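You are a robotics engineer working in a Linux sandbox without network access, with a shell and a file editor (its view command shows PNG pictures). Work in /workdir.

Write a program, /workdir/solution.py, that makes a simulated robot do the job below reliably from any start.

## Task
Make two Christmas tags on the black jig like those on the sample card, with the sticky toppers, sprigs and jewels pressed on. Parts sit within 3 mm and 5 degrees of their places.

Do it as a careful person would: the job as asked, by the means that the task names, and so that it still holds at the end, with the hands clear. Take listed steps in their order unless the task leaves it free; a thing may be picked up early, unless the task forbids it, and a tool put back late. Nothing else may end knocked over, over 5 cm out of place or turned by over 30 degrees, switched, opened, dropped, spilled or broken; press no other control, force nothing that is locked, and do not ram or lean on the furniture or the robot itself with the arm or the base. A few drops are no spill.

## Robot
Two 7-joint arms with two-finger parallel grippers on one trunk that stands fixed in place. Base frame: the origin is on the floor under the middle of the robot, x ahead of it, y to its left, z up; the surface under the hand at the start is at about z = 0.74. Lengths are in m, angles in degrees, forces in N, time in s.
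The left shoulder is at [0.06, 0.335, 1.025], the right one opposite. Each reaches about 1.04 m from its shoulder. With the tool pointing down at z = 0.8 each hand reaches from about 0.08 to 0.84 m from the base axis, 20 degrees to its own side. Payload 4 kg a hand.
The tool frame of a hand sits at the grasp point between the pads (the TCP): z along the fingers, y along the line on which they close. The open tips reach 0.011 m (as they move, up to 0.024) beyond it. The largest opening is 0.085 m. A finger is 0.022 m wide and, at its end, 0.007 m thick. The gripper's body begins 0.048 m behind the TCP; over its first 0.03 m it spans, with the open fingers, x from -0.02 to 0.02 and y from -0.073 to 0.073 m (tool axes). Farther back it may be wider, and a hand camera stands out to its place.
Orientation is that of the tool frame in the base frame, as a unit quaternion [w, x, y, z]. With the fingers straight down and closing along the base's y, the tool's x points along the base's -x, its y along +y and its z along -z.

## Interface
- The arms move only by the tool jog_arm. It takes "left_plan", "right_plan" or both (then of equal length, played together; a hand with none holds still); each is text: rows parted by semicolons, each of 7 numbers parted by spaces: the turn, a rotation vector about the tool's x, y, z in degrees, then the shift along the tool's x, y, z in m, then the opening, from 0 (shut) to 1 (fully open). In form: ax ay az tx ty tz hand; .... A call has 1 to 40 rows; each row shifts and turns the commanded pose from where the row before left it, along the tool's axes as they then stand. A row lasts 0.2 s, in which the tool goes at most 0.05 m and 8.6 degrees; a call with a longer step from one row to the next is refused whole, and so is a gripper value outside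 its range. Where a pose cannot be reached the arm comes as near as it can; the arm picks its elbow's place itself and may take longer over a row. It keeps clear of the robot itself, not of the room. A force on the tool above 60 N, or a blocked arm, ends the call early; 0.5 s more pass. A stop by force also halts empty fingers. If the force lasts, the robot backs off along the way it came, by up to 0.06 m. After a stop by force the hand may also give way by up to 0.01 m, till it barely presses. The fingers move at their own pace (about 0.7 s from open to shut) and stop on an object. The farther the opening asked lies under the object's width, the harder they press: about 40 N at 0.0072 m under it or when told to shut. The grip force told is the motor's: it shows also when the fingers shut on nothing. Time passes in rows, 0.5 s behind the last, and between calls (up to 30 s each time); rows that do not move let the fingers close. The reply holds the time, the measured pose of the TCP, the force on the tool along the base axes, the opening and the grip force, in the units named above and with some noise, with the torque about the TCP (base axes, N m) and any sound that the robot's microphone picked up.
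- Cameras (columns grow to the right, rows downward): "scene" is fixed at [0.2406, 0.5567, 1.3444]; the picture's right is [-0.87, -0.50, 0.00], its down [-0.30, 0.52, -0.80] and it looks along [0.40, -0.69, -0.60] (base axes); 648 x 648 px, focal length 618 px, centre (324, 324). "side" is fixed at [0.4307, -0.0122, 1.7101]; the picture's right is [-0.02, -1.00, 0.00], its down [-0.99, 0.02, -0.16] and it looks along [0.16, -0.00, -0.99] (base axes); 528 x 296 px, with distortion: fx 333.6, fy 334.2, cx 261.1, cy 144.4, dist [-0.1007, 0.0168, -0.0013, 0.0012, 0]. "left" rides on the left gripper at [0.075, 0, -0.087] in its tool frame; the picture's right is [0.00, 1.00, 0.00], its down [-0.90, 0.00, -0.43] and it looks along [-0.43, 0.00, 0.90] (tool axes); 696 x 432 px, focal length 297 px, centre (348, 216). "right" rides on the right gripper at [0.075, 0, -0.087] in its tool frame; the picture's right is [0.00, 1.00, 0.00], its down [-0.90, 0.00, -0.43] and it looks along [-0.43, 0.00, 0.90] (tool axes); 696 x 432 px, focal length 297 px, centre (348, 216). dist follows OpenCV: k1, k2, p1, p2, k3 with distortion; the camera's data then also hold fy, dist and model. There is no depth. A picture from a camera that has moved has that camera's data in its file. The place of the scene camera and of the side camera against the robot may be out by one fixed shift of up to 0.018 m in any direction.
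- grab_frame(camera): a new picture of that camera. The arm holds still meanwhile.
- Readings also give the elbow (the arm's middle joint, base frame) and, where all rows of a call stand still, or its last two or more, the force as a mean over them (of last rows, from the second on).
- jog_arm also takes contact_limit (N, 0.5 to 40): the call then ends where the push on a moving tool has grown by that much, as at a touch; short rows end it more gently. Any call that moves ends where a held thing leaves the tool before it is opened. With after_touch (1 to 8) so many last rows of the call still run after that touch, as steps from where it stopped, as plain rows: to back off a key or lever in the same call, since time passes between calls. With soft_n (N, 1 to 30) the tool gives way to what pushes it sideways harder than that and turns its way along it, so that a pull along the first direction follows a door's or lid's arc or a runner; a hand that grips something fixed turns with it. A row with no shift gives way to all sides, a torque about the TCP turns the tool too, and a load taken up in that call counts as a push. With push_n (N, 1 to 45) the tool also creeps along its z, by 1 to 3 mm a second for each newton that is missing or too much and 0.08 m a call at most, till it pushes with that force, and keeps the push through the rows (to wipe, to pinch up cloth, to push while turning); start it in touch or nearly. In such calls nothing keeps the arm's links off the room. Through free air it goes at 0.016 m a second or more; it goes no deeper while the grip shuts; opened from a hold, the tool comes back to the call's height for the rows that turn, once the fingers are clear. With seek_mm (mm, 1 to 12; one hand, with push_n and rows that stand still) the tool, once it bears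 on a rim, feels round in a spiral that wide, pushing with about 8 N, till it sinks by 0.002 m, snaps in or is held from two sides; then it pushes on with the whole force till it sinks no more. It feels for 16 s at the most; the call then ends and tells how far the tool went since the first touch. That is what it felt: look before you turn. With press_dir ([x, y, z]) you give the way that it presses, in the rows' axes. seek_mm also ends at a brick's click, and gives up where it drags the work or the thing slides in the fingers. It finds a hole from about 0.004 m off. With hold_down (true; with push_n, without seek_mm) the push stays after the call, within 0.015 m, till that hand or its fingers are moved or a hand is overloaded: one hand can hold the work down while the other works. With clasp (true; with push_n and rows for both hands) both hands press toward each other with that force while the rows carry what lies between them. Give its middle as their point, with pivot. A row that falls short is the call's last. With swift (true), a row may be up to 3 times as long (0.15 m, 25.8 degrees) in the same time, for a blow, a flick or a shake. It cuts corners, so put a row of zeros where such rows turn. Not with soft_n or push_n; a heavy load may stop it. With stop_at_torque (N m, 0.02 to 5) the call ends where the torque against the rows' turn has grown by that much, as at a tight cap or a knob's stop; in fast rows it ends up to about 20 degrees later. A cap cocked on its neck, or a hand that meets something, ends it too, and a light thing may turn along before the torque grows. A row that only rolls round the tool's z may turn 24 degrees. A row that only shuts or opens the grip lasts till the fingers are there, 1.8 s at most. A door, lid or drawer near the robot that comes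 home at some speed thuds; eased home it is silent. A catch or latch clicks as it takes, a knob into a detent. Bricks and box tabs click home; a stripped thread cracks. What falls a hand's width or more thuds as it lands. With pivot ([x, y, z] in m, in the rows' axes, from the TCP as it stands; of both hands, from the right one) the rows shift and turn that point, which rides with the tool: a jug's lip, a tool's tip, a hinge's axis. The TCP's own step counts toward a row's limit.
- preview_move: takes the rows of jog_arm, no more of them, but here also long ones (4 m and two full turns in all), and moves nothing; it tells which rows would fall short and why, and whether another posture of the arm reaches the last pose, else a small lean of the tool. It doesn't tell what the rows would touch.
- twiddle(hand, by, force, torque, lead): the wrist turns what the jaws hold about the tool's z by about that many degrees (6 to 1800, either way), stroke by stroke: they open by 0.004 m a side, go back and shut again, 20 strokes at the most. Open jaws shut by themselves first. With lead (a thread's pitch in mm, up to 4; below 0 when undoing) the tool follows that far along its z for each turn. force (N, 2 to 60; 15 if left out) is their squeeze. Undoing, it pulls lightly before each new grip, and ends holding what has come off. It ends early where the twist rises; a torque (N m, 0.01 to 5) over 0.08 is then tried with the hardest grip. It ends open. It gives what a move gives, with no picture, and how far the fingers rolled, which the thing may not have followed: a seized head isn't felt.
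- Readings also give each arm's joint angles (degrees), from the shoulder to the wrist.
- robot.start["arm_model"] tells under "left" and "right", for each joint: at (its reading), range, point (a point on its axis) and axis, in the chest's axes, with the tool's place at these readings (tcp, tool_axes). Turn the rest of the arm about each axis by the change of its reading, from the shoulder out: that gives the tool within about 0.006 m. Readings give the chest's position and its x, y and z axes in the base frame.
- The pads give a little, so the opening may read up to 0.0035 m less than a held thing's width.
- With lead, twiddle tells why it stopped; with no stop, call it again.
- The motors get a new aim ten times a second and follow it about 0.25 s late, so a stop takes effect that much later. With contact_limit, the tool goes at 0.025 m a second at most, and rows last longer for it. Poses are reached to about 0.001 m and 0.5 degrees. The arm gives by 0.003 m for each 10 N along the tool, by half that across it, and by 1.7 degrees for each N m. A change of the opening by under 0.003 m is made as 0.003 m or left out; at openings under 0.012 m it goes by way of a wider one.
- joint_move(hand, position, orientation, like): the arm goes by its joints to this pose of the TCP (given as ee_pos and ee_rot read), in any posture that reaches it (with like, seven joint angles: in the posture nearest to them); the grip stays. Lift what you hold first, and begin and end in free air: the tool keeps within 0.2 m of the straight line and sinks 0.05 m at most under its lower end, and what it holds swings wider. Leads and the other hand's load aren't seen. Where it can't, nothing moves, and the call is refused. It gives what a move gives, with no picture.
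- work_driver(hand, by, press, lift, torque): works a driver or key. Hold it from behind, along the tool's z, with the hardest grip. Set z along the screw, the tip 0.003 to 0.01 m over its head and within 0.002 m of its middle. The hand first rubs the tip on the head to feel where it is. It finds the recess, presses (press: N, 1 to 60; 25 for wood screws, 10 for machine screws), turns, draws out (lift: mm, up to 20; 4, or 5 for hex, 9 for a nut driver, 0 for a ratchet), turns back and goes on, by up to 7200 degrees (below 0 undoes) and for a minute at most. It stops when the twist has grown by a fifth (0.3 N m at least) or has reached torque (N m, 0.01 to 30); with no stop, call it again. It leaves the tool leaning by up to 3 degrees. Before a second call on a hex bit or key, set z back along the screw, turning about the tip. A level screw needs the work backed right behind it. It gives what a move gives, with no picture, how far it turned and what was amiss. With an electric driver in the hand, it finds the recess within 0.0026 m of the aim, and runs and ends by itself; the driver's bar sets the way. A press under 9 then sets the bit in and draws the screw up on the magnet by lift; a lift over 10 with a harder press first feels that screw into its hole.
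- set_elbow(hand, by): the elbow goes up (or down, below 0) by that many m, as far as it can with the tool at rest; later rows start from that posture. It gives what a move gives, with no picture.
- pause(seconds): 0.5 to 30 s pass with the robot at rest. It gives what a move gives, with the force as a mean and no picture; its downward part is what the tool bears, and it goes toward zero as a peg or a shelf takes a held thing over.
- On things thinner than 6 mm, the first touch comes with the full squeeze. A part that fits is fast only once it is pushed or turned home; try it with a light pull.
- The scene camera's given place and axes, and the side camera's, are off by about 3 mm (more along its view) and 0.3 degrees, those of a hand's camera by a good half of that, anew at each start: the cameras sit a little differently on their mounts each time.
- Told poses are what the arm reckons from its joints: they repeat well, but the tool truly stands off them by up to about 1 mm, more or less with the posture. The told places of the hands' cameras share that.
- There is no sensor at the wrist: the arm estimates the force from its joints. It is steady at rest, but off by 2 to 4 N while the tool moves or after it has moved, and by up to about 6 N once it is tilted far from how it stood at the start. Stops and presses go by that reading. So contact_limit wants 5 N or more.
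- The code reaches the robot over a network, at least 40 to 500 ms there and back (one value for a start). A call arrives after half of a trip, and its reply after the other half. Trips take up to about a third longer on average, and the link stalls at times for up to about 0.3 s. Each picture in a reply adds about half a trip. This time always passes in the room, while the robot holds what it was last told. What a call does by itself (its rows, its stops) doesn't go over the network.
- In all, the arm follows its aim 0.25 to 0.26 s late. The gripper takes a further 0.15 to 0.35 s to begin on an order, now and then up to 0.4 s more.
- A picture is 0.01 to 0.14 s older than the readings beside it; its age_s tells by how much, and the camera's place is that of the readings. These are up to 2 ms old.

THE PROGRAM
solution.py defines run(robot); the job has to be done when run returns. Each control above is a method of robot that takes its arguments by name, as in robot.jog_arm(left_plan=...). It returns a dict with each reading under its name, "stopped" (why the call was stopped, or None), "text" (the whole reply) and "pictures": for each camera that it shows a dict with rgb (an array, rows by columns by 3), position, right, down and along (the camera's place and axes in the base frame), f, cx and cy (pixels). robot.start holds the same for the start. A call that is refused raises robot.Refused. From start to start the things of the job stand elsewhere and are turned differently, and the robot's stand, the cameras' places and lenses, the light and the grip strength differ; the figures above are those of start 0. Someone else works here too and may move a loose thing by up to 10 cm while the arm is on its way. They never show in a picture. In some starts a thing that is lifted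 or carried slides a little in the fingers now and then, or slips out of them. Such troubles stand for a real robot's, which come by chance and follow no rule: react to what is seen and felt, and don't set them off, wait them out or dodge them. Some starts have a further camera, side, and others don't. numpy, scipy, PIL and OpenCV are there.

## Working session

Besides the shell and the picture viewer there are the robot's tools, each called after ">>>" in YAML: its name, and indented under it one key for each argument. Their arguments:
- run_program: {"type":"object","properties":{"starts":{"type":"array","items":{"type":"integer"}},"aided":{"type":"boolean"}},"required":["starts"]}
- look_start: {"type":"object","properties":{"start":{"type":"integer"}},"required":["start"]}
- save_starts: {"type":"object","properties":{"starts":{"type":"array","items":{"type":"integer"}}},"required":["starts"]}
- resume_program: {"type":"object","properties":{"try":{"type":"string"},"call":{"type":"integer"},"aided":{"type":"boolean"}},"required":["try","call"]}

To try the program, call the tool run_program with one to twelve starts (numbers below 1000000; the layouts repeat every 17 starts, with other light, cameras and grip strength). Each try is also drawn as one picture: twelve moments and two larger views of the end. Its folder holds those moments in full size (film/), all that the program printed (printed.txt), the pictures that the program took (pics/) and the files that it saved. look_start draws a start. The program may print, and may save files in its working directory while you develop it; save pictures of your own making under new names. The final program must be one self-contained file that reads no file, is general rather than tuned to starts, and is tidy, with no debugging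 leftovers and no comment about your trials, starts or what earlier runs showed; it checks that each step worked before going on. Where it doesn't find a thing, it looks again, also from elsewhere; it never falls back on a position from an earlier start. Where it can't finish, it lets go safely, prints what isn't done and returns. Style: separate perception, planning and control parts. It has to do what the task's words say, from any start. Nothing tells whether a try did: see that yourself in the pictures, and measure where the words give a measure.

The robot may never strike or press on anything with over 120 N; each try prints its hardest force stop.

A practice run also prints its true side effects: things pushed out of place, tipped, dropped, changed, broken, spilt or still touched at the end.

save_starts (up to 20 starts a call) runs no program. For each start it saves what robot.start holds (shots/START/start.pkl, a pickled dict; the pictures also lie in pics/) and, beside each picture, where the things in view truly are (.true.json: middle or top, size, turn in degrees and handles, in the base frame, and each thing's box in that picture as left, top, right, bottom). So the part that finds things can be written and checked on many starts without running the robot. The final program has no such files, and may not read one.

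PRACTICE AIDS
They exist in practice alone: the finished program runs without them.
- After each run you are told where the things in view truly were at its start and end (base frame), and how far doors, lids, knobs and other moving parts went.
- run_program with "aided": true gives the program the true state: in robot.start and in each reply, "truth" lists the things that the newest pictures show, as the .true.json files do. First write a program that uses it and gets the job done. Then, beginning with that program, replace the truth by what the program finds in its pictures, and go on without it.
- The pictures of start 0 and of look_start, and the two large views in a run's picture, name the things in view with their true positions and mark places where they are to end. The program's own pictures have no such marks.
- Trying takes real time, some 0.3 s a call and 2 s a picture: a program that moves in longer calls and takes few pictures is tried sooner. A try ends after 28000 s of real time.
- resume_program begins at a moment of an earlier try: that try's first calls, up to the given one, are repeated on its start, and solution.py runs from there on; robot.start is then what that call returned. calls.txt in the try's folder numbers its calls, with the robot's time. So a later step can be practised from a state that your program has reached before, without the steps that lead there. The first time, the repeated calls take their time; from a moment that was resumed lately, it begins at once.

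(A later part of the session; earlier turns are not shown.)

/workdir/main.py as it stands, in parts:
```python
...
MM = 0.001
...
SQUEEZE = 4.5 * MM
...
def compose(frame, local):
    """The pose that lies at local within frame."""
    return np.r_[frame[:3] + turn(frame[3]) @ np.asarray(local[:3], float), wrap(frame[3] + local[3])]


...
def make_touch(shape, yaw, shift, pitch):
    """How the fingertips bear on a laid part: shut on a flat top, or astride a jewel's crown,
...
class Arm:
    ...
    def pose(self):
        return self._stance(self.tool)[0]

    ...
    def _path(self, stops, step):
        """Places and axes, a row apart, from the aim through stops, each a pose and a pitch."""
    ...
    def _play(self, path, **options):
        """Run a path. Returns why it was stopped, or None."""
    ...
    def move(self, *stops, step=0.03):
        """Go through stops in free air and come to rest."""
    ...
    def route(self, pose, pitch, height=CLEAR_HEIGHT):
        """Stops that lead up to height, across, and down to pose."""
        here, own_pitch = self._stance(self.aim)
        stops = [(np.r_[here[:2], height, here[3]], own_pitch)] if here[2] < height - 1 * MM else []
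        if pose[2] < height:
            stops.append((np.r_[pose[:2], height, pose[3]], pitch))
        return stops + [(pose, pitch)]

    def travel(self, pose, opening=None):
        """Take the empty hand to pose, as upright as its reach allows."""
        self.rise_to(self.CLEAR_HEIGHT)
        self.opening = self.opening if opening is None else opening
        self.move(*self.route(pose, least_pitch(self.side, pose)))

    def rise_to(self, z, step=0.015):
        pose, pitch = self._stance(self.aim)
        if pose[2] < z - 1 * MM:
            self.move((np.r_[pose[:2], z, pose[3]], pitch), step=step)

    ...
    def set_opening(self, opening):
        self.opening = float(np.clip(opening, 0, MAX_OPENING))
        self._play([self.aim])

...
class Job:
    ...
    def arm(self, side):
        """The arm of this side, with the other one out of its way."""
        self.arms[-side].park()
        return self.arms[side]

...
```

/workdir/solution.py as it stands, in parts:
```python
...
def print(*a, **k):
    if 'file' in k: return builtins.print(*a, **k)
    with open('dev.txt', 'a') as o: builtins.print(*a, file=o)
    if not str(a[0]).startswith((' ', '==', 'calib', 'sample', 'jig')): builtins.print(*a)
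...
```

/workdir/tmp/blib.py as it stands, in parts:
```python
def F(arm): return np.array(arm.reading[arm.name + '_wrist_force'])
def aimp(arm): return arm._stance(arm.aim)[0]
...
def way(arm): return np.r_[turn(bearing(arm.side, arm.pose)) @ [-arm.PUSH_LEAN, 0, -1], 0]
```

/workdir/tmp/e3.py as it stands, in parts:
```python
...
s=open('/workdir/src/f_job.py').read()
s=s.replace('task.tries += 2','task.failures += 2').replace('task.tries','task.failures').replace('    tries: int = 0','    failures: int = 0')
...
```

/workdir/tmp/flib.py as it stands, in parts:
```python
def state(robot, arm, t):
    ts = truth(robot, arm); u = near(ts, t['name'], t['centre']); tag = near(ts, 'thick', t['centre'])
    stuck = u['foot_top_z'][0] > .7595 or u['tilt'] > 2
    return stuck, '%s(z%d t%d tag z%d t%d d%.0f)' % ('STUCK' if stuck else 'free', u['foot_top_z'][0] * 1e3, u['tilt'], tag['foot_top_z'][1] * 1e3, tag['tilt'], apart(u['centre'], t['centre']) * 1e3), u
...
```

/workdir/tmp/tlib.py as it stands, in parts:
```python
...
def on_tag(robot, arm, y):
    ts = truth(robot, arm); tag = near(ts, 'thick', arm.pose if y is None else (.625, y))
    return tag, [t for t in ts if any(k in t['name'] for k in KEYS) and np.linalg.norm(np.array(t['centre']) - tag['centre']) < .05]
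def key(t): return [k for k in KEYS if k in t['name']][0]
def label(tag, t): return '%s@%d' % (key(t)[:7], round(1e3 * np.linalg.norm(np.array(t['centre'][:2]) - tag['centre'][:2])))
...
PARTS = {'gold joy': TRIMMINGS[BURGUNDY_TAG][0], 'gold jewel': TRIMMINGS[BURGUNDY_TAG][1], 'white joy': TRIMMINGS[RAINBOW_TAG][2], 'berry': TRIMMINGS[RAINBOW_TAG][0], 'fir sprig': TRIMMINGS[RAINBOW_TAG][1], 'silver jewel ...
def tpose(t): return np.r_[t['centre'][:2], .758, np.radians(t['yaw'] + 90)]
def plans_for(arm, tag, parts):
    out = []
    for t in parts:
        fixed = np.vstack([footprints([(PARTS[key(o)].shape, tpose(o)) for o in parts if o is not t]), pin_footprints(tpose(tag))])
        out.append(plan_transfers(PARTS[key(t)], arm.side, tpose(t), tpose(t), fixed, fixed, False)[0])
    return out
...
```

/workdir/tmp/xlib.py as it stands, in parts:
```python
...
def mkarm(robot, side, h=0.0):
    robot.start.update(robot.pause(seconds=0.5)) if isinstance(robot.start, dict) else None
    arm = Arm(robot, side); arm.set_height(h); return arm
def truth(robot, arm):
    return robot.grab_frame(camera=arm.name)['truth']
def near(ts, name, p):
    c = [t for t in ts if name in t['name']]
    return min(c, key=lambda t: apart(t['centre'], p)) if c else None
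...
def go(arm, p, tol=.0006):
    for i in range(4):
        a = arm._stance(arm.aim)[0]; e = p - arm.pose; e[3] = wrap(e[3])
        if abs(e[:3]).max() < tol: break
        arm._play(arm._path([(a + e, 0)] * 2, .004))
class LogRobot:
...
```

View /workdir/tmp/m.png

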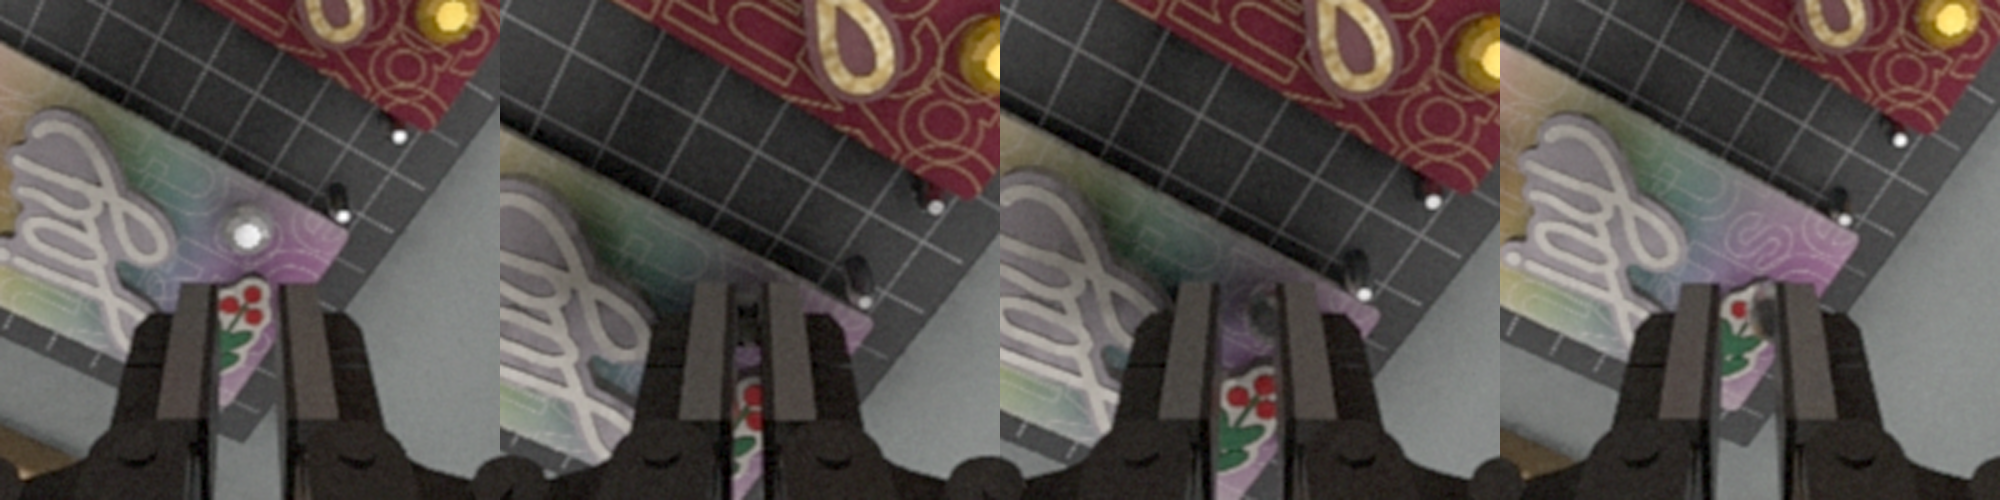

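```bash
cd /workdir && ls runs/040_start3 | head; head -c 3000 runs/040_start3/printed.txt; ls -t tmp/*.py | head -20; cat tmp/flib.py | head -120
```

```text
calls.txt
film
film.png
log.txt
pics
printed.txt
solution.py
0.01 6/-1.5/10.5 6/-1.6/10.5 d1; 7/-1.5/10.5 6/-1.3/9.9 d1; 5/-1.3/10.5 6/-1.7/10.9 d1
0.0075 7/-0.9/7.1 8/-0.8/7.1 d0; 5/-1.1/7.5 7/-0.9/7.1 d0; 6/-0.8/7.1 7/-0.7/7.5 d1
0.01 7/-1.3/10.5 8/-1.4/10.5 d0; 8/-1.3/10.5 7/-1.7/10.5 d1; 6/-1.5/10.5 6/-1.7/10.9 d1
0.0075 7/-0.9/7.1 6/-0.8/7.1 d1; 6/-0.8/7.5 6/-0.9/7.5 d1; 7/-1.1/8.2 6/-1.1/8.2 d1
0.01 7/-1.6/10.5 6/-1.4/10.5 d0; 7/-1.8/10.9 8/-1.9/10.9 d1; 7/-1.7/10.9 6/-1.6/10.9 d0
0.0075 7/-0.8/7.5 7/-1.0/7.1 d0; 7/-1.2/7.5 8/-1.1/7.5 d1; 7/-0.8/8.2 6/-1.0/8.2 d0
presses {0.01: 45, 0.0075: 45}
KEPT 4 of 4 lost ['gold jo@5']
0.01 6/-1.8/10.9 6/-1.5/10.9 d1
0.0075 7/-1.3/8.5 6/-1.3/8.2 d0
0.01 5/-1.6/10.5 10/0.3/9.9 d1
0.0075 9/-1.3/8.2 10/-0.8/8.2 d1
0.01 7/-1.9/10.9 8/-1.7/10.9 d1
0.0075 6/-0.9/7.5 7/-1.0/7.5 d0
presses {0.01: 60, 0.0075: 60}
KEPT 3 of 4 lost ['berry@40']
tmp/s1.py
tmp/r2.py
tmp/e3.py
tmp/r1.py
tmp/x24.py
tmp/flib.py
tmp/e2.py
tmp/x23.py
tmp/x22.py
tmp/x21.py
tmp/tlib.py
tmp/x20.py
tmp/x19.py
tmp/x18.py
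tmp/x17.py
tmp/x16.py
tmp/x15.py
tmp/x14.py
tmp/x13.py
tmp/x12.py
def state(robot, arm, t):
    ts = truth(robot, arm); u = near(ts, t['name'], t['centre']); tag = near(ts, 'thick', t['centre'])
    stuck = u['foot_top_z'][0] > .7595 or u['tilt'] > 2
    return stuck, '%s(z%d t%d tag z%d t%d d%.0f)' % ('STUCK' if stuck else 'free', u['foot_top_z'][0] * 1e3, u['tilt'], tag['foot_top_z'][1] * 1e3, tag['tilt'], apart(u['centre'], t['centre']) * 1e3), u
def free(robot, arm, t, out):
    for depth, roll, twist in FREE:
        if twist:
            if arm.pitch: arm._play(arm._path([(aimp(arm), 0)] * 2, .003))
            stuck, text = press2(robot, arm, t, depth, np.radians(twist), dwell=0, ahead=0)
        else: stuck, text = press3(robot, arm, t, depth, np.radians(roll))
        out.append('S' if stuck else 'f')
        if not stuck: break
    return stuck
FREE = [(5, 12, 0), (5, -12, 0), (5, 0, 40), (9, 25, 0), (9, 0, 60), (9, -25, 0), (9, 0, 60)]
```

```bash
cd /workdir && cat tmp/x24.py; cat tmp/tlib.py; cat tmp/xlib.py | head -80; cat tmp/blib.py | head -60; cat tmp/r2.py | head -30; cat runs/040_start3/log.txt | awk '{for(i=1;i<=NF;i++) if($i=="w") print $(i+1), $(i+2)}' | sort | uniq -c | sort -k2,2n | awk '$3>0.5' | head -70
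```

```text
def crown(robot, arm, t, plan, opening, n, out):
    g = plan.grip; tcp = compose(np.r_[tpose(t)[:3], plan.yaw], g.pose); w = g.width
    arm.opening = w + 2 * plan.gap; arm.move(*arm.route(tcp + [0, 0, .008, 0], 0, tcp[2] + .012)); go(arm, tcp + [0, 0, .007, 0]); go(arm, tcp, .0005)
    arm.set_opening(w - SQUEEZE); p0 = arm.pose; arm.set_opening(w + .0036)
    z = .758 + np.interp(opening / 2, [.00285, .0046, .006], [.0065, .0053, .0033]) + tip_reach(opening)
    top = np.r_[p0[:2], z, p0[3]]; go(arm, top + [0, 0, .003, 0], .0004); arm.set_opening(opening); info = []
    for i in range(n):
        go(arm, top + [0, 0, .002, 0], .0005); f0 = F(arm); a = aimp(arm) + [0, 0, z - arm.pose[2], 0]; wv = 6 * MM * way(arm)
        arm._play(arm._path([(a, 0), (a + wv, 0), (a + wv, 0)], .0015)); f = F(arm) - f0; dz = arm.pose[2] - z; wd = arm.width
        arm._play(arm._path([(a, 0), (a + [0, 0, .004, 0], 0), (a + [0, 0, .004, 0], 0)], .0015))
        stuck, text, u = state(robot, arm, t); info.append('%.0f/%.1f/%.1f' % (f[2], dz * 1e3, wd * 1e3))
        if stuck: out.append(' '.join(info[-2:]) + ' ' + text); return True, i + 1, u
    out.append(info[0] + ' ' + info[-1] + ' d%.0f' % (apart(u['centre'], t['centre']) * 1e3))
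    return False, n, u
def run(robot):
    robot = LogRobot(robot); count = {}
    arms = {-1: mkarm(robot, -1, H[0]), 1: mkarm(robot, 1, H[1])}
    for side, y, n in ((-1, -.017, 6), (1, .069, 6)):
        arm = arms[side]; arm.PUSH_LEAN = .28
        arm.travel(np.array([.64, y, .86, 0])); tag, parts = on_tag(robot, arm, y); plans = plans_for(arm, tag, parts); stuck = False
        for p, t in zip(plans, parts): p.yaw = tpose(t)[3] + p.spin
        for r in range(n):
            opening = (.0100, .0075)[r % 2]; out = []
            for k, (t, plan) in enumerate(zip(parts, plans)):
                if 'jewel' not in key(t): continue
                stuck, c, parts[k] = crown(robot, arm, t, plan, opening, 5, out); count[opening] = count.get(opening, 0) + c
                if stuck:
                    arm.set_opening(0); stuck = free(robot, arm, t, out)
                    if stuck: break
                    arm.rise_to(.82); arm.move((aimp(arm), 0)); parts[k] = near(on_tag(robot, arm, y)[1], t['name'], t['centre'])
                arm.rise_to(.80)
            print(opening, '; '.join(out))
            if stuck: break
        print('presses', count)
        if not stuck: arm.rise_to(.83); tag, now = on_tag(robot, arm, y); tilt(robot, arm, tag, now)
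        arm.park()
KEYS = {'gold joy': .0054, 'gold jewel': .0065, 'white joy': .0054, 'berry': .005, 'fir sprig': .005, 'silver jewel': .0065}
def on_tag(robot, arm, y):
    ts = truth(robot, arm); tag = near(ts, 'thick', arm.pose if y is None else (.625, y))
    return tag, [t for t in ts if any(k in t['name'] for k in KEYS) and np.linalg.norm(np.array(t['centre']) - tag['centre']) < .05]
def key(t): return [k for k in KEYS if k in t['name']][0]
def label(tag, t): return '%s@%d' % (key(t)[:7], round(1e3 * np.linalg.norm(np.array(t['centre'][:2]) - tag['centre'][:2])))
def tilt(robot, arm, tag, parts):
    side = arm.side; tcp = np.r_[tag['centre'][:2], .756 - .005 + tip_reach(.058), np.radians(tag['yaw'] + 90)]
    arm.travel(tcp + [0, 0, .03, 0], .064); arm.feel_down(tcp[2], step=.003); arm.settle(tcp, .0007); arm.grasp(.058)
    arm.move((tcp + [0, 0, .02, 0], 0), step=.004)
    arm.move((np.array([.55, side * .2, .95, 0]), 0), (np.array([.62, side * .2, .95, 0]), np.radians(80)), step=.02)
    arm.reading = robot.pause(seconds=1)
    ts = truth(robot, arm); t2 = near(ts, 'thick', arm.pose)
    after = [t for t in ts if any(k in t['name'] for k in KEYS) and np.linalg.norm(np.array(t['centre']) - t2['centre']) < .05]
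    d = lambda a, b: np.linalg.norm(np.array(a['centre']) - b['centre'])
    print('KEPT %d of %d' % (len(after), len(parts)), 'lost', [label(tag, p) for p in parts if not any(a['name'] == p['name'] and abs(d(a, t2) - d(p, tag)) < .0022 for a in after)])
    arm.move((np.array([.42, side * .3, .95, 0]), 0), step=.03)
def top_press(robot, arm, t, depth, dwell=5):
    top = np.r_[t['centre'][:2], .758 + KEYS[key(t)] + .024, 0]; top[3] = easy_yaw(arm.side, top)
    arm.opening = 0; arm.move(*arm.route(top + [0, 0, .004, 0], 0, .80)); go(arm, top + [0, 0, .002, 0]); f0 = F(arm)
    rows(arm, np.array([0, 0, top[2] - arm.pose[2], 0]), .001)
    w = way(arm); rows(arm, depth * MM * w, .001, dwell); f = F(arm) - f0
    rows(arm, -depth * MM * w, .001); rows(arm, np.array([0, 0, .004, 0]), .002, 1)
    u = near(truth(robot, arm), t['name'], t['centre'])
    stuck = u['foot_top_z'][0] > .7595 or u['tilt'] > 2
    print('  ', key(t), 'F', f.round(1), 'STUCK' if stuck else '')
    return stuck
def one_press(robot, arm, t, depth, opening=.045, dwell=4, jitter=np.zeros(4)):
    spot = np.r_[t['centre'][:2], .758 + KEYS[key(t)] + tip_reach(opening), 0] + jitter
    top = compose(spot, [0, arm.side * (opening / 2 + .0035), 0, 0])
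    arm.opening = opening; arm.move(*arm.route(top + [0, 0, .003, 0], 0, top[2] + .008)); go(arm, top + [0, 0, .002, 0]); f0 = F(arm)
    w = way(arm); a = aimp(arm); touch = a + [0, 0, top[2] - arm.pose[2], 0]
    path = arm._path([(touch, 0), (touch + depth * MM * w, 0)], .0015); arm._play(path + path[-1:] * dwell); f = F(arm) - f0; z = arm.pose[2] - top[2]; wd = arm.width
    path = arm._path([(touch, 0), (touch + [0, 0, .004, 0], 0)], .0015); arm._play(path + path[-1:])
    u = near(truth(robot, arm), t['name'], t['centre'])
    stuck = u['foot_top_z'][0] > .7595 or u['tilt'] > 2
    return stuck, '%s %.0f/%.0f z%.1f w%.1f%s' % (key(t)[:6], np.hypot(*f[:2]), f[2], z * 1e3, wd * 1e3, ' STUCK' if stuck else '')
def shut_press(robot, arm, t, depth, dwell=4, jitter=np.zeros(4), low=0.):
    top = np.r_[t['centre'][:2], .758 + KEYS[key(t)] + tip_reach(0) + low, 0] + jitter
    arm.opening = 0; arm.move(*arm.route(top + [0, 0, .003, 0], 0, top[2] + .006)); go(arm, top + [0, 0, .002, 0]); f0 = F(arm)
    w = way(arm); a = aimp(arm); touch = a + [0, 0, top[2] - arm.pose[2], 0]
    path = arm._path([(touch, 0), (touch + depth * MM * w, 0)], .0015); arm._play(path + path[-1:] * dwell); f = F(arm) - f0; z = arm.pose[2] - top[2]
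    path = arm._path([(touch, 0), (touch + [0, 0, .004, 0], 0)], .0015); arm._play(path + path[-1:])
    u = near(truth(robot, arm), t['name'], t['centre'])
    stuck = u['foot_top_z'][0] > .7595 or u['tilt'] > 2
    return stuck, '%s %.1f z%.1f%s' % (key(t)[:6], f[2], z * 1e3, ' STUCK' if stuck else '')
def edge_press(robot, arm, t, depth, pitch=np.radians(20), dwell=4, jitter=np.zeros(4)):
    spot = np.r_[t['centre'][:2], .758 + KEYS[key(t)], 0] + jitter; spot[3] += easy_yaw(arm.side, spot)
    top = compose(spot, [-(.024 * np.sin(pitch) - .011 * np.cos(pitch)), 0, tip_drop(0, pitch), 0])
    arm.opening = 0; arm.move(*arm.route(top + [0, 0, .003, 0], pitch, top[2] + .006)); arm.settle(top + [0, 0, .002, 0], .0006); f0 = F(arm)
    w = way(arm); a = aimp(arm); touch = a + [0, 0, top[2] - arm.pose[2], 0]
    path = arm._path([(touch, pitch), (touch + depth * MM * w, pitch)], .0015); arm._play(path + path[-1:] * dwell); f = F(arm) - f0; z = arm.pose[2] - top[2]
    path = arm._path([(touch, pitch), (touch + [0, 0, .004, 0], pitch)], .0015); arm._play(path + path[-1:])
    u = near(truth(robot, arm), t['name'], t['centre'])
    stuck = u['foot_top_z'][0] > .7595 or u['tilt'] > 2
    return stuck, '%s %.0f/%.0f z%.1f d%.0f%s' % (key(t)[:6], np.hypot(*f[:2]), f[2], z * 1e3, apart(u['centre'], t['centre']) * 1e3, ' STUCK' if stuck else '')
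PARTS = {'gold joy': TRIMMINGS[BURGUNDY_TAG][0], 'gold jewel': TRIMMINGS[BURGUNDY_TAG][1], 'white joy': TRIMMINGS[RAINBOW_TAG][2], 'berry': TRIMMINGS[RAINBOW_TAG][0], 'fir sprig': TRIMMINGS[RAINBOW_TAG][1], 'silver jewel': TRIMMINGS[RAINBOW_TAG][3]}
def tpose(t): return np.r_[t['centre'][:2], .758, np.radians(t['yaw'] + 90)]
def plans_for(arm, tag, parts):
    out = []
    for t in parts:
        fixed = np.vstack([footprints([(PARTS[key(o)].shape, tpose(o)) for o in parts if o is not t]), pin_footprints(tpose(tag))])
        out.append(plan_transfers(PARTS[key(t)], arm.side, tpose(t), tpose(t), fixed, fixed, False)[0])
    return out
def relay(robot, arm, t, plan, finish):
    """Grip a laid part, twist it loose, lift it and lay it again."""
    g = plan.grip; tcp = compose(tpose(t) + [0, 0, .0004, plan.spin], g.pose); w = g.width
    arm.opening = w + 2 * plan.gap; arm.move(*arm.route(tcp + [0, 0, .008, 0], 0, tcp[2] + .012)); go(arm, tcp + [0, 0, .007, 0]); go(arm, tcp, .0005)
    arm.set_opening(w - SQUEEZE); arm.held_width = arm.width; p0 = arm.pose
    a = aimp(arm); tw = np.array([0, 0, .0005, np.radians(5)])
    arm._play(arm._path([(a + tw, 0), (a + tw * [1, 1, 1, -1], 0), (a + [0, 0, .003, 0], 0)], .002)); go(arm, np.r_[tcp[:2], p0[2] + .003, tcp[3]])
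    info = finish(arm, p0[2])
    arm.rise_to(tcp[2] + .012, step=.004)
    return info
def press_rows(arm, z, depth, dwell):
    w = way(arm); f0 = F(arm); touch = aimp(arm) + [0, 0, z - arm.pose[2], 0]
    path = arm._path([(touch, 0), (touch + depth * MM * w, 0)], .001); arm._play(path + path[-1:] * dwell)
    return touch, '%.0f/%.1f c%.1f' % (np.hypot(*(F(arm) - f0)[:2]), (F(arm) - f0)[2], (arm.tip_height - .758) * 1e3)
def open_loaded(depth):
    def finish(arm, z):
        touch, info = press_rows(arm, z, depth, 4); arm.release()
        arm._play(arm._path([(touch, 0)], .002)); return info
    return finish
def unload_first(depth, keep=0):
    def finish(arm, z):
        touch, info = press_rows(arm, z, depth, 4)
        path = arm._path([(touch + keep * MM * way(arm), 0)], .001); arm._play(path + path[-1:]); arm.release(); return info
    return finish
def tilt_back(robot, arm, tag, parts):
    side = arm.side; tcp = np.r_[tag['centre'][:2], .756 - .005 + tip_reach(.058), np.radians(tag['yaw'] + 90)]
    arm.opening = .064; arm.move(*arm.route(tcp + [0, 0, .018, 0], 0, tcp[2] + .02)); go(arm, tcp + [0, 0, .012, 0]); go(arm, tcp); arm.grasp(.058); p0 = arm.pose
    arm.move((tcp + [0, 0, .015, 0], 0), step=.004)
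    away = np.array([.5, side * .1, .9, 0])
    arm.move((away, 0), (away + [.05, 0, 0, 0], np.radians(72)), step=.03)
    ts = truth(robot, arm); t2 = near(ts, 'thick', arm.pose)
    arm.move((away, 0), (tcp + [0, 0, .03, 0], 0), (tcp + [0, 0, .009, 0], 0), step=.03); go(arm, p0 + [0, 0, .008, 0], .0004); arm.feel_down(p0[2] - .001); arm.release(); arm.rise_to(.83)
    tag2, after = on_tag(robot, arm, tag['centre'][1])
    rel = lambda a, b: relative(tpose(b), tpose(a))
    lost = [label(tag, p) for p in parts if not any(a['name'] == p['name'] and apart(rel(a, tag2), rel(p, tag)) < .0025 for a in after)]
    return 'tilt %d lost %s z%s' % (t2['tilt'], lost, tag2['foot_top_z'][1])
def rounds(robot, arm, y, finishes):
    arm.PUSH_LEAN = .28; arm.travel(np.array([.64, y, .84, 0])); tag, parts = on_tag(robot, arm, y); plans = plans_for(arm, tag, parts)
    places = [relative(tpose(tag), tpose(t)) for t in parts]; spins = [p.spin + tpose(t)[3] for p, t in zip(plans, parts)]
    for name, finish in finishes:
        tag, now = on_tag(robot, arm, y); infos = []
        for t, plan, place, spin in zip(parts, plans, places, spins):
            u = near(now, t['name'], compose(tpose(tag), place))
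            if u is None or apart(u['centre'], compose(tpose(tag), place)) > .004: continue
            if 'jewel' in t['name']: plan.spin = spin - tpose(u)[3]
            infos.append(relay(robot, arm, u, plan, finish))
        arm.rise_to(.83); tag, now = on_tag(robot, arm, y)
        print(name, len(now), '; '.join(infos), '|', tilt_back(robot, arm, tag, now))
    arm.park()
def press2(robot, arm, t, depth, twist=0., dwell=2, yaw=None, ahead=.006, jitter=np.zeros(4), lift=.004):
    """Press with the front of the shut tips; twist about the part's middle while easing off."""
    spot = np.r_[t['centre'][:2], .758 + KEYS[key(t)] + tip_reach(0), 0] + jitter
    spot[3] += arm.side * np.pi / 2 if key(t) in ('berry', 'fir sprig') else easy_yaw(arm.side, spot)
    at = lambda dz, tw=0, dxy=np.zeros(4): compose(spot + [0, 0, dz, tw] + dxy, [-ahead, 0, 0, 0])
    if apart(arm.pose, at(0)) > .003 or arm.pose[2] > spot[2] + .006:
        arm.opening = 0; arm.move(*arm.route(at(.003), 0, spot[2] + .006))
    go(arm, at(.002)); f0 = F(arm)
    bias = aimp(arm) - arm.pose; bias[3] = 0; w = depth * MM * way(arm)
    path = arm._path([(at(0) + bias, 0), (at(0, 0, w) + bias, 0)], .0015); arm._play(path + path[-1:] * dwell); f = F(arm) - f0
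    path = []
    if twist:
        for s in np.linspace(0, 1, 4)[1:]: path.append(at(0, arm.side * twist * s, w) + bias)
        for s in np.linspace(0, 1, 6)[1:]: path.append(at(0, arm.side * twist * (1 - s), w * (1 - s)) + bias)
    else: path = [at(0) + bias]
    path = arm._path([(p, 0) for p in path + [at(lift) + bias]], .0015 if not twist else .004); arm._play(path + path[-1:])
    ts = truth(robot, arm); u = near(ts, t['name'], t['centre']); tag = near(ts, 'thick', t['centre'])
    stuck = u['foot_top_z'][0] > .7595 or u['tilt'] > 2
    return stuck, '%s %.0f%s' % (key(t)[:6], f[2], ' STUCK(tag z%d t%d)' % (tag['foot_top_z'][1] * 1e3, tag['tilt']) if stuck else '') + (' d%.0f/%d' % (apart(u['centre'], t['centre']) * 1e3, u['yaw'] - t['yaw']) if twist or stuck else '')
def press3(robot, arm, t, depth, roll=0., dwell=0, ahead=.0, jitter=np.zeros(4), lift=.004, step=.0015, split=False):
    """Press with the shut tips in one call; roll (pitch) about the part's top before easing off."""
    spot = np.r_[t['centre'][:2], .758 + KEYS[key(t)], 0] + jitter
    spot[3] += arm.side * np.pi / 2 if key(t) in ('berry', 'fir sprig') else easy_yaw(arm.side, spot)
    edge = .003 if 'jewel' in key(t) else .011 - ahead
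    def at(dz, pitch=0., w=np.zeros(4)):
        # the pivot lies edge behind/ahead of the spot; a positive pitch leans the tips forward and lowers their rear edge
        px = -np.sign(pitch) * edge
        v = tool_axes(0, pitch) @ tool_axes(0, 0).T @ np.array([-ahead - px, 0, tip_reach(0)])
        return compose(spot + [0, 0, dz, 0] + w, [px + v[0], 0, v[2], 0]), pitch
    if apart(arm.pose, at(0)[0]) > .008 or arm.pose[2] > at(.008)[0][2]:
        arm.opening = 0; arm.move(*arm.route(at(.003)[0], 0, at(.006)[0][2]))
    elif arm.pitch: arm._play(arm._path([at(.003)] * 2, .003))
    go(arm, at(.002)[0]); f0 = F(arm)
    bias = aimp(arm) - arm.pose; bias[3] = 0; w = depth * MM * way(arm)
    stops = [at(0, 0, bias), at(0, 0, w + bias)] + [at(0, 0, w + bias)] * dwell; f = np.zeros(3)
    if split: arm._play(arm._path(stops, step)); f = F(arm) - f0; stops = []
    if roll: stops += [at(0, roll * s, w + bias) for s in (.25, .5, .75, 1, 1)]
    stops += [at(0, roll, bias), at(lift, roll, bias), at(lift, roll, bias)]
    arm._play(arm._path(stops, step if not roll else .002))
    ts = truth(robot, arm); u = near(ts, t['name'], t['centre']); tag = near(ts, 'thick', t['centre'])
    if u is None: return False, 'unseen'
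    stuck = u['foot_top_z'][0] > .7595 or u['tilt'] > 2
    return stuck, '%s %.0f%s' % (key(t)[:8], f[2], ' STUCK(z%d t%d tag z%d t%d)' % (u['foot_top_z'][0] * 1e3, u['tilt'], tag['foot_top_z'][1] * 1e3, tag['tilt']) if stuck else '') + (' d%.0f/%d' % (apart(u['centre'], t['centre']) * 1e3, u['yaw'] - t['yaw']) if roll or stuck else '')

def _f(p): return '(%.1f %.1f %.1f %.1f)' % (*(np.array(p[:3]) * 1e3), np.degrees(wrap(p[3])))
def mkarm(robot, side, h=0.0):
    robot.start.update(robot.pause(seconds=0.5)) if isinstance(robot.start, dict) else None
    arm = Arm(robot, side); arm.set_height(h); return arm
def truth(robot, arm):
    return robot.grab_frame(camera=arm.name)['truth']
def near(ts, name, p):
    c = [t for t in ts if name in t['name']]
    return min(c, key=lambda t: apart(t['centre'], p)) if c else None
def ft(t): return t and '%d %d z%d-%d t%d' % (*(np.array(t['centre'][:2] + t['foot_top_z']) * 1e3).round(), t['tilt'])
def go(arm, p, tol=.0006):
    for i in range(4):
        a = arm._stance(arm.aim)[0]; e = p - arm.pose; e[3] = wrap(e[3])
        if abs(e[:3]).max() < tol: break
        arm._play(arm._path([(a + e, 0)] * 2, .004))
class LogRobot:
    def __init__(s, r): s._r = r; s.start = r.start; s.Refused = r.Refused; s.n = 0
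    def __getattr__(s, k):
        f = getattr(s._r, k)
        def g(**a):
            r = f(**a); s.n += 1
            h = 'left' if 'left_plan' in a else 'right'
            if k == 'jog_arm':
                rows = a[h + '_plan'].split(';'); tot = np.array([[float(x) for x in row.split()] for row in rows]).sum(0)[3:6] * 1e3
                with open('log.txt', 'a') as o: print(s.n, r['clock'], h, len(rows), [x for x in a if 'plan' not in x], tot.round(1).tolist(), r[h + '_ee_pos'], 'F', r[h + '_wrist_force'], 'w', r[h + '_grip_width'], r[h + '_grip_force'], (r['stopped'] or '')[:90], [v for kk, v in r.items() if 'reach' in kk or 'sound' in kk or 'hear' in kk], file=o)
            return r
        return g
def F(arm): return np.array(arm.reading[arm.name + '_wrist_force'])
def aimp(arm): return arm._stance(arm.aim)[0]
def rows(arm, by, step, hold=0):
    path = arm._path([(aimp(arm) + by, 0)], step); arm._play(path + path[-1:] * hold)
def pick(robot, arm, name, near_to, width, mid=0.):
    arm.travel(np.r_[near_to[0] - .02, near_to[1], .86, 0], width + .007)
    t = near(truth(robot, arm), name, near_to)
    p = np.r_[t['centre'][:2], .762 + .0013 + tip_reach(width), np.radians(t['yaw'] + 90)]; p = compose(p, [mid, 0, 0, 0])
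    arm.move((p + [0, 0, .012, 0], 0)); go(arm, p + [0, 0, .008, 0]); go(arm, p); arm.set_opening(width - SQUEEZE)
    rows(arm, np.array([0, 0, .02, 0]), .01)
def lifts(robot, arm, home, tagname):
    """Lift 3.5 mm and tell whether the tag comes along."""
    go(arm, np.r_[arm.pose[:2], arm.pose[2] + .0035, arm.pose[3]], .001)
    t = near(truth(robot, arm), tagname, home)
    return t['foot_top_z'][1] > .7592
def unbond(robot, arm, home, tagname):
    for sign in (1, -1, 1):
        go(arm, np.r_[home[:2], arm.pose[2] - .0025, home[3]], .001)
        a = aimp(arm); p0 = arm.pose; f0 = F(arm); peak = 0
        for k in range(1, 22):
            arm._play(arm._path([(a + [0, sign * .0015 * k, 0, 0], 0)], .002))
            f = -sign * (F(arm) - f0)[1]; peak = max(peak, f)
            if sign * (arm.pose[1] - p0[1]) > .0028 and f < max(3, peak - 3): break
        go(arm, np.r_[home[:2], arm.pose[2], home[3]], .001)
        if not lifts(robot, arm, home, tagname): return peak
    return -1
def reseat(arm, home, width, z):
    """Drop the part from just above the tag and grip it again."""
    go(arm, np.r_[home[:2], z + .0006, home[3]], .0005); arm.set_opening(width + .003)
    go(arm, np.r_[home[:2], z, home[3]], .0005); arm.set_opening(width - SQUEEZE)
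def way(arm): return np.r_[turn(bearing(arm.side, arm.pose)) @ [-arm.PUSH_LEAN, 0, -1], 0]
from main import *
import time
S={GOLD_TOPPER:[(-4.2,.3,-1.2)],GOLD_JEWEL:[(31.2,14.1,0),(-29,-17.2,0),(-40.9,6.1,0)]},{WHITE_TOPPER:[(-4.2,0,0)],BERRY_SPRIG:[(-40.8,8.3,0)],FIR_SPRIG:[(30.7,3.2,8.2)],SILVER_JEWEL:[(-30.8,-18,0)]}
for jig in ((.525,.025),(.675,-.075)):
  for side,d in zip((-1,1),S):
    tag=np.array([jig[0],jig[1]+side*.043,.758,0])
    things=[(k,compose(tag,[x*MM,y*MM,0,np.radians(a)])) for k,v in d.items() for x,y,a in v]
    for k,p in things:
        ob=np.vstack([footprints([t for t in things if t[1] is not p]),pin_footprints(tag)]); t0=time.time()
        t=plan_press(k,side,p,ob); tcp=compose(p,t.pose)
        print(jig,k.name,(t.pose[:3]*1e3).round(1),'yaw %.0f pitch %.0f'%(np.degrees(wrap(t.pose[3])),np.degrees(t.pitch)),'room',(finger_room(tcp,t,0,ob)*1e3).round(1),'%.2fs'%(time.time()-t0))
      2 0.0075 0.9
      1 0.0082 0.6
      2 0.0082 0.7
      1 0.0085 0.7
      1 0.0085 0.9
      1 0.0099 0.6
      1 0.0099 1.0
      1 0.0099 1.1
      1 0.0099 1.9
      1 0.0099 2.1
      1 0.0105 0.9
      1 0.0105 1.7
      1 0.0105 2.0
      1 0.0105 2.2
      2 0.0105 0.8
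      2 0.0105 1.0
      2 0.0105 1.4
      2 0.0105 1.8
      3 0.0105 1.3
      4 0.0105 1.5
      4 0.0105 1.6
      7 0.0105 1.2
      1 0.0109 0.7
      1 0.0109 0.9
      1 0.0109 1.1
      1 0.0109 1.4
      2 0.0109 1.0
      2 0.0109 1.3
      2 0.0109 1.7
      2 0.0109 2.1
      3 0.0109 1.5
      3 0.0109 1.6
      4 0.0109 1.2
      1 0.0116 17.6
      1 0.0116 17.8
      1 0.0116 18.3
      1 0.0116 18.4
      1 0.0116 18.5
      1 0.0116 18.6
      1 0.0116 18.8
      2 0.0116 19.1
      2 0.0116 19.5
      3 0.0116 18.2
      3 0.0116 19.0
      3 0.0116 19.3
      1 0.0119 18.5
      1 0.0119 19.1
      2 0.0119 19.3
      1 0.0575 17.6
      1 0.0575 17.9
      1 0.0575 18.1
      2 0.0575 17.8
      1 0.0581 17.3
      1 0.0581 17.4
      1 0.0581 17.9
      2 0.0581 17.8
```

```bash
cd /workdir && grep calib runs/041_start5/dev.txt runs/041_start13/dev.txt; tail -3 runs/041_start5/calls.txt; sed -n 436,440p runs/041_start5/calls.txt | cut -c1-150; grep -n "PARTS\|^H" tmp/*lib.py | head; head -c 600 runs/040_start3/solution.py | tail -c 100; grep -n "^H = " runs/040_start3/solution.py; tail -5 tmp/x24.py >/dev/null; cat tmp/x22.py | head -30
```

```text
runs/041_start5/dev.txt:calib right h 0.1 mount [-1.1  1.6  2.3] gains [1.03 1.   0.97] jig (524.9 25.3 740.0 -0.0) t 41.2
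runs/041_start5/dev.txt:calib left h 0.4 mount [ 2.5 -0.3  2.9] gains [1.06 0.99 0.95] jig (524.9 25.9 740.0 0.0) t 81.1
runs/041_start13/dev.txt:calib right h 0.0 mount [ 2.7 -0.8  0.1] gains [0.95 1.   1.05] jig (675.0 -74.5 740.0 0.0) t 31.2
runs/041_start13/dev.txt:calib left h -0.7 mount [ 1.3 -0.   2.7] gains [0.96 1.   1.03] jig (675.7 -74.3 740.0 -0.1) t 68.6
468 788.9 s jog_arm
469 790.6 s jog_arm
470 793.6 s jog_arm
436 708.6 s jog_arm
437 708.9 s grab_frame
438 713.3 s jog_arm
439 717.2 s jog_arm
440 717.5 s grab_frame
tmp/tlib.py:57:PARTS = {'gold joy': TRIMMINGS[BURGUNDY_TAG][0], 'gold jewel': TRIMMINGS[BURGUNDY_TAG][1], 'white joy': TRIMMINGS[RAINBOW_TAG][2], 'berry': TRIMMINGS[RAINBOW_TAG][0], 'fir sprig': TRIMMINGS[RAINBOW_TAG][1], 'silver jewel': TRIMMINGS[RAINBOW_TAG][3]}
tmp/tlib.py:62:        fixed = np.vstack([footprints([(PARTS[key(o)].shape, tpose(o)) for o in parts if o is not t]), pin_footprints(tpose(tag))])
tmp/tlib.py:63:        out.append(plan_transfers(PARTS[key(t)], arm.side, tpose(t), tpose(t), fixed, fixed, False)[0])
 is in m.
"""
import itertools
from contextlib import suppress
from dataclasses import dataclass

imdef free(robot, arm, t, out):
    for depth, roll, twist in FREE:
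        if twist:
            if arm.pitch: arm._play(arm._path([(aimp(arm), 0)] * 2, .003))
            stuck, text = press2(robot, arm, t, depth, np.radians(twist), dwell=0, ahead=0)
        else: stuck, text = press3(robot, arm, t, depth, np.radians(roll))
        out.append(text)
        if not stuck: break
    return stuck
FREE = [(5, 12, 0), (5, -12, 0), (5, 0, 40), (9, 25, 0), (9, 0, 60)]
def run(robot):
    robot = LogRobot(robot); rng = np.random.default_rng(7)
    arms = {-1: mkarm(robot, -1, H[0]), 1: mkarm(robot, 1, H[1])}
    for side, y, n in ((-1, -.017, 25), (1, .069, 25)):
        arm = arms[side]; arm.PUSH_LEAN = .28
        arm.travel(np.array([.64, y, .86, 0])); tag, parts = on_tag(robot, arm, y); stuck = False; count = 0
        for r in range(n):
            for t in parts:
                if key(t) in ('berry', 'fir sprig'): continue
                stuck, text = press3(robot, arm, t, 5, dwell=0, jitter=rng.uniform(-1, 1, 4) * [.001, .001, 0, .3]); count += 1
                if stuck:
                    out = [text]; stuck = free(robot, arm, t, out)
                    print(count, ' -> '.join(out))
                    if stuck: break
                    arm.rise_to(.82); arm.move((aimp(arm), 0)); tag, now = on_tag(robot, arm, y)
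                    parts = [near(now, p['name'], p['centre']) or p for p in parts]
            if stuck: break
        print('presses', count)
        if not stuck: arm.rise_to(.83); tag, now = on_tag(robot, arm, y); tilt(robot, arm, tag, now)
        arm.park()
```

```bash
cd /workdir && cat > tmp/x25.py <<'E'
H = (0.0001, 0.0004)
def bonded(robot, arm, t, plan):
    g = plan.grip; tcp = compose(np.r_[tpose(t)[:3], plan.yaw], g.pose); w = g.width
    arm.opening = w + 2 * plan.gap; arm.move(*arm.route(tcp + [0, 0, .008, 0], 0, tcp[2] + .012)); go(arm, tcp + [0, 0, .007, 0]); go(arm, tcp + [0, 0, .0003, 0], .0005)
    arm.set_opening(w - SQUEEZE); p0 = arm.pose; a = aimp(arm)
    go(arm, p0 + [0, 0, .0028, 0], .0007)
    ts = truth(robot, arm); tag = near(ts, 'thick', t['centre']); u = near(ts, t['name'], t['centre'])
    go(arm, p0 + [0, 0, .0004, 0], .0005); arm.set_opening(w + .0036); arm.rise_to(tcp[2] + .012, step=.004)
    return tag['foot_top_z'][1] > .7592, '%s[part z%d tag z%d-%d t%d]' % (label(tag, t), u['foot_top_z'][0] * 1e3, *(np.array(tag['foot_top_z']) * 1e3), tag['tilt']), u
def press(robot, arm, t, depth):
    shape = PARTS[key(t)].shape; touch = make_touch(shape, 0, 0, 0); touch.width = touch.width and .0075
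    top = compose(tpose(t), touch.pose); top[3] = -0.2
    arm.opening = touch.width; arm.move(*arm.route(top + [0, 0, .004, 0], 0, top[2] + .006)); go(arm, top + [0, 0, .002, 0], .0005); f0 = F(arm)
    a = aimp(arm) + [0, 0, top[2] - arm.pose[2], 0]; wv = depth * MM * way(arm)
    arm._play(arm._path([(a, 0), (a + wv, 0), (a + wv, 0)], .0015)); f = F(arm) - f0; dz = arm.pose[2] - top[2]
    arm._play(arm._path([(a, 0), (a + [0, 0, .004, 0], 0), (a + [0, 0, .004, 0], 0)], .0015))
    return 'd%d F%.1f dz%.1f %s' % (depth, f[2], dz * 1e3, state(robot, arm, t)[1][:5])
def run(robot):
    robot = LogRobot(robot); arm = mkarm(robot, -1, H[0]); arm.PUSH_LEAN = .28
    arm.travel(np.array([.54, -.017, .86, 0])); tag, parts = on_tag(robot, arm, None); plans = plans_for(arm, tag, parts)
    for p, t in zip(plans, parts): p.yaw = tpose(t)[3] + p.spin
    for t, plan in zip(parts, plans):
        ok, text, _ = bonded(robot, arm, t, plan); print(ok, text)
        for depth in (2, 3, 4, 5, 6, 7, 8, 10, 12):
            if ok: break
            t = near(truth(robot, arm), t['name'], t['centre']) or t
            info = press(robot, arm, t, depth); ok, text, _ = bonded(robot, arm, t, plan); print('   ', info, ok, text)
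E
cat main.py tmp/xlib.py tmp/blib.py tmp/tlib.py tmp/flib.py tmp/x25.py > solution.py; ./py -c "import solution"
```

```text
(no output)
```

>>> resume_program:
  try: "041_start5"
  call: 438
  aided: true

```text
start 5: the program ran to its end; ended at 1031 s after 239 calls; force stops 0; side effects: none; picture: runs/042_start5/film.png
truly, at the start (base frame, m): thick rainbow tag middle [0.59, 0.241, 0.763], turned -84.0 degrees; white joy topper middle [0.444, 0.192, 0.765], turned -84.0 degrees; fir sprig middle [0.632, 0.173, 0.765], turned -84.0 degrees; berry sprig middle [0.577, 0.166, 0.765], turned -84.0 degrees; silver jewel middle [0.523, 0.16, 0.765], turned -84.0 degrees; thick burgundy tag middle [0.613, -0.202, 0.763], turned -85.0 degrees; gold joy topper middle [0.461, -0.182, 0.765], turned -85.0 degrees; gold jewel middle [0.641, -0.126, 0.765], turned -85.0 degrees; gold jewel middle [0.586, -0.131, 0.765], turned -85.0 degrees; gold jewel middle [0.532, -0.136, 0.765], turned -85.0 degrees; letter s block middle [0.495, -0.29, 0.752], turned -85.0 degrees; burgundy trimmings board middle [0.545, -0.175, 0.751], turned -85.0 degrees; letter x block middle [0.575, -0.29, 0.752], turned -93.0 degrees; letter r block middle [0.495, -0.355, 0.752], turned -88.0 degrees; red wedge middle [0.575, -0.355, 0.75], turned -90.0 degrees; letter e block middle [0.655, -0.29, 0.752], turned -95.0 degrees
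truly, at the end (base frame, m): thick rainbow tag middle [0.524, 0.069, 0.757], turned -90.0 degrees; white joy topper middle [0.521, 0.069, 0.761], turned -90.0 degrees; fir sprig middle [0.555, 0.072, 0.761], turned -82.0 degrees; berry sprig middle [0.484, 0.077, 0.761], turned -90.0 degrees; silver jewel middle [0.493, 0.05, 0.761], turned 55.0 degrees; thick burgundy tag middle [0.525, -0.018, 0.757], turned -90.0 degrees; gold joy topper middle [0.52, -0.018, 0.761], turned -91.0 degrees; gold jewel middle [0.485, -0.012, 0.761], turned -90.0 degrees; gold jewel middle [0.557, -0.005, 0.761], turned -87.0 degrees; gold jewel middle [0.496, -0.036, 0.761], turned -86.0 degrees; burgundy trimmings board middle [0.545, -0.174, 0.751], turned -85.0 degrees; sample card middle [0.685, 0.025, 0.745], turned -90.0 degrees; rainbow trimmings board middle [0.528, 0.201, 0.751], turned -84.0 degrees; letter s block middle [0.495, -0.29, 0.752], turned -85.0 degrees; red album page middle [0.509, 0.38, 0.757], turned -90.0 degrees; gold album cover middle [0.595, 0.38, 0.757], turned -90.0 degrees
False gold jo@4[part z761 tag z756-758 t0]
    d2 F0.9 dz-0.7 free( True gold jo@3[part z761 tag z759-761 t0]
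True gold je@40[part z760 tag z758-760 t0]
False gold je@32[part z761 tag z756-758 t0]
    d2 F3.3 dz-0.4 free( False gold je@35[part z760 tag z756-758 t0]
    d3 F5.8 dz-0.6 free( True gold je@35[part z760 tag z758-761 t0]
False gold je@33[part z760 tag z756-758 t0]
    d2 F4.3 dz-0.4 free( False gold je@33[part z761 tag z756-758 t0]
    d3 F2.1 dz-0.5 free( False gold je@33[part z761 tag z756-758 t0]
    d4 F5.8 dz-0.4 free( False gold je@33[part z761 tag z756-758 t0]
    d5 F6.0 dz-0.5 free( False gold je@33[part z761 tag z756-758 t0]
    d6 F8.2 dz-0.4 free( False gold je@34[part z760 tag z756-758 t0]
    d7 F12.5 dz-0.7 free( False gold je@34[part z760 tag z756-758 t0]
    d8 F15.1 dz-0.7 free( True gold je@33[part z760 tag z758-761 t0]
```

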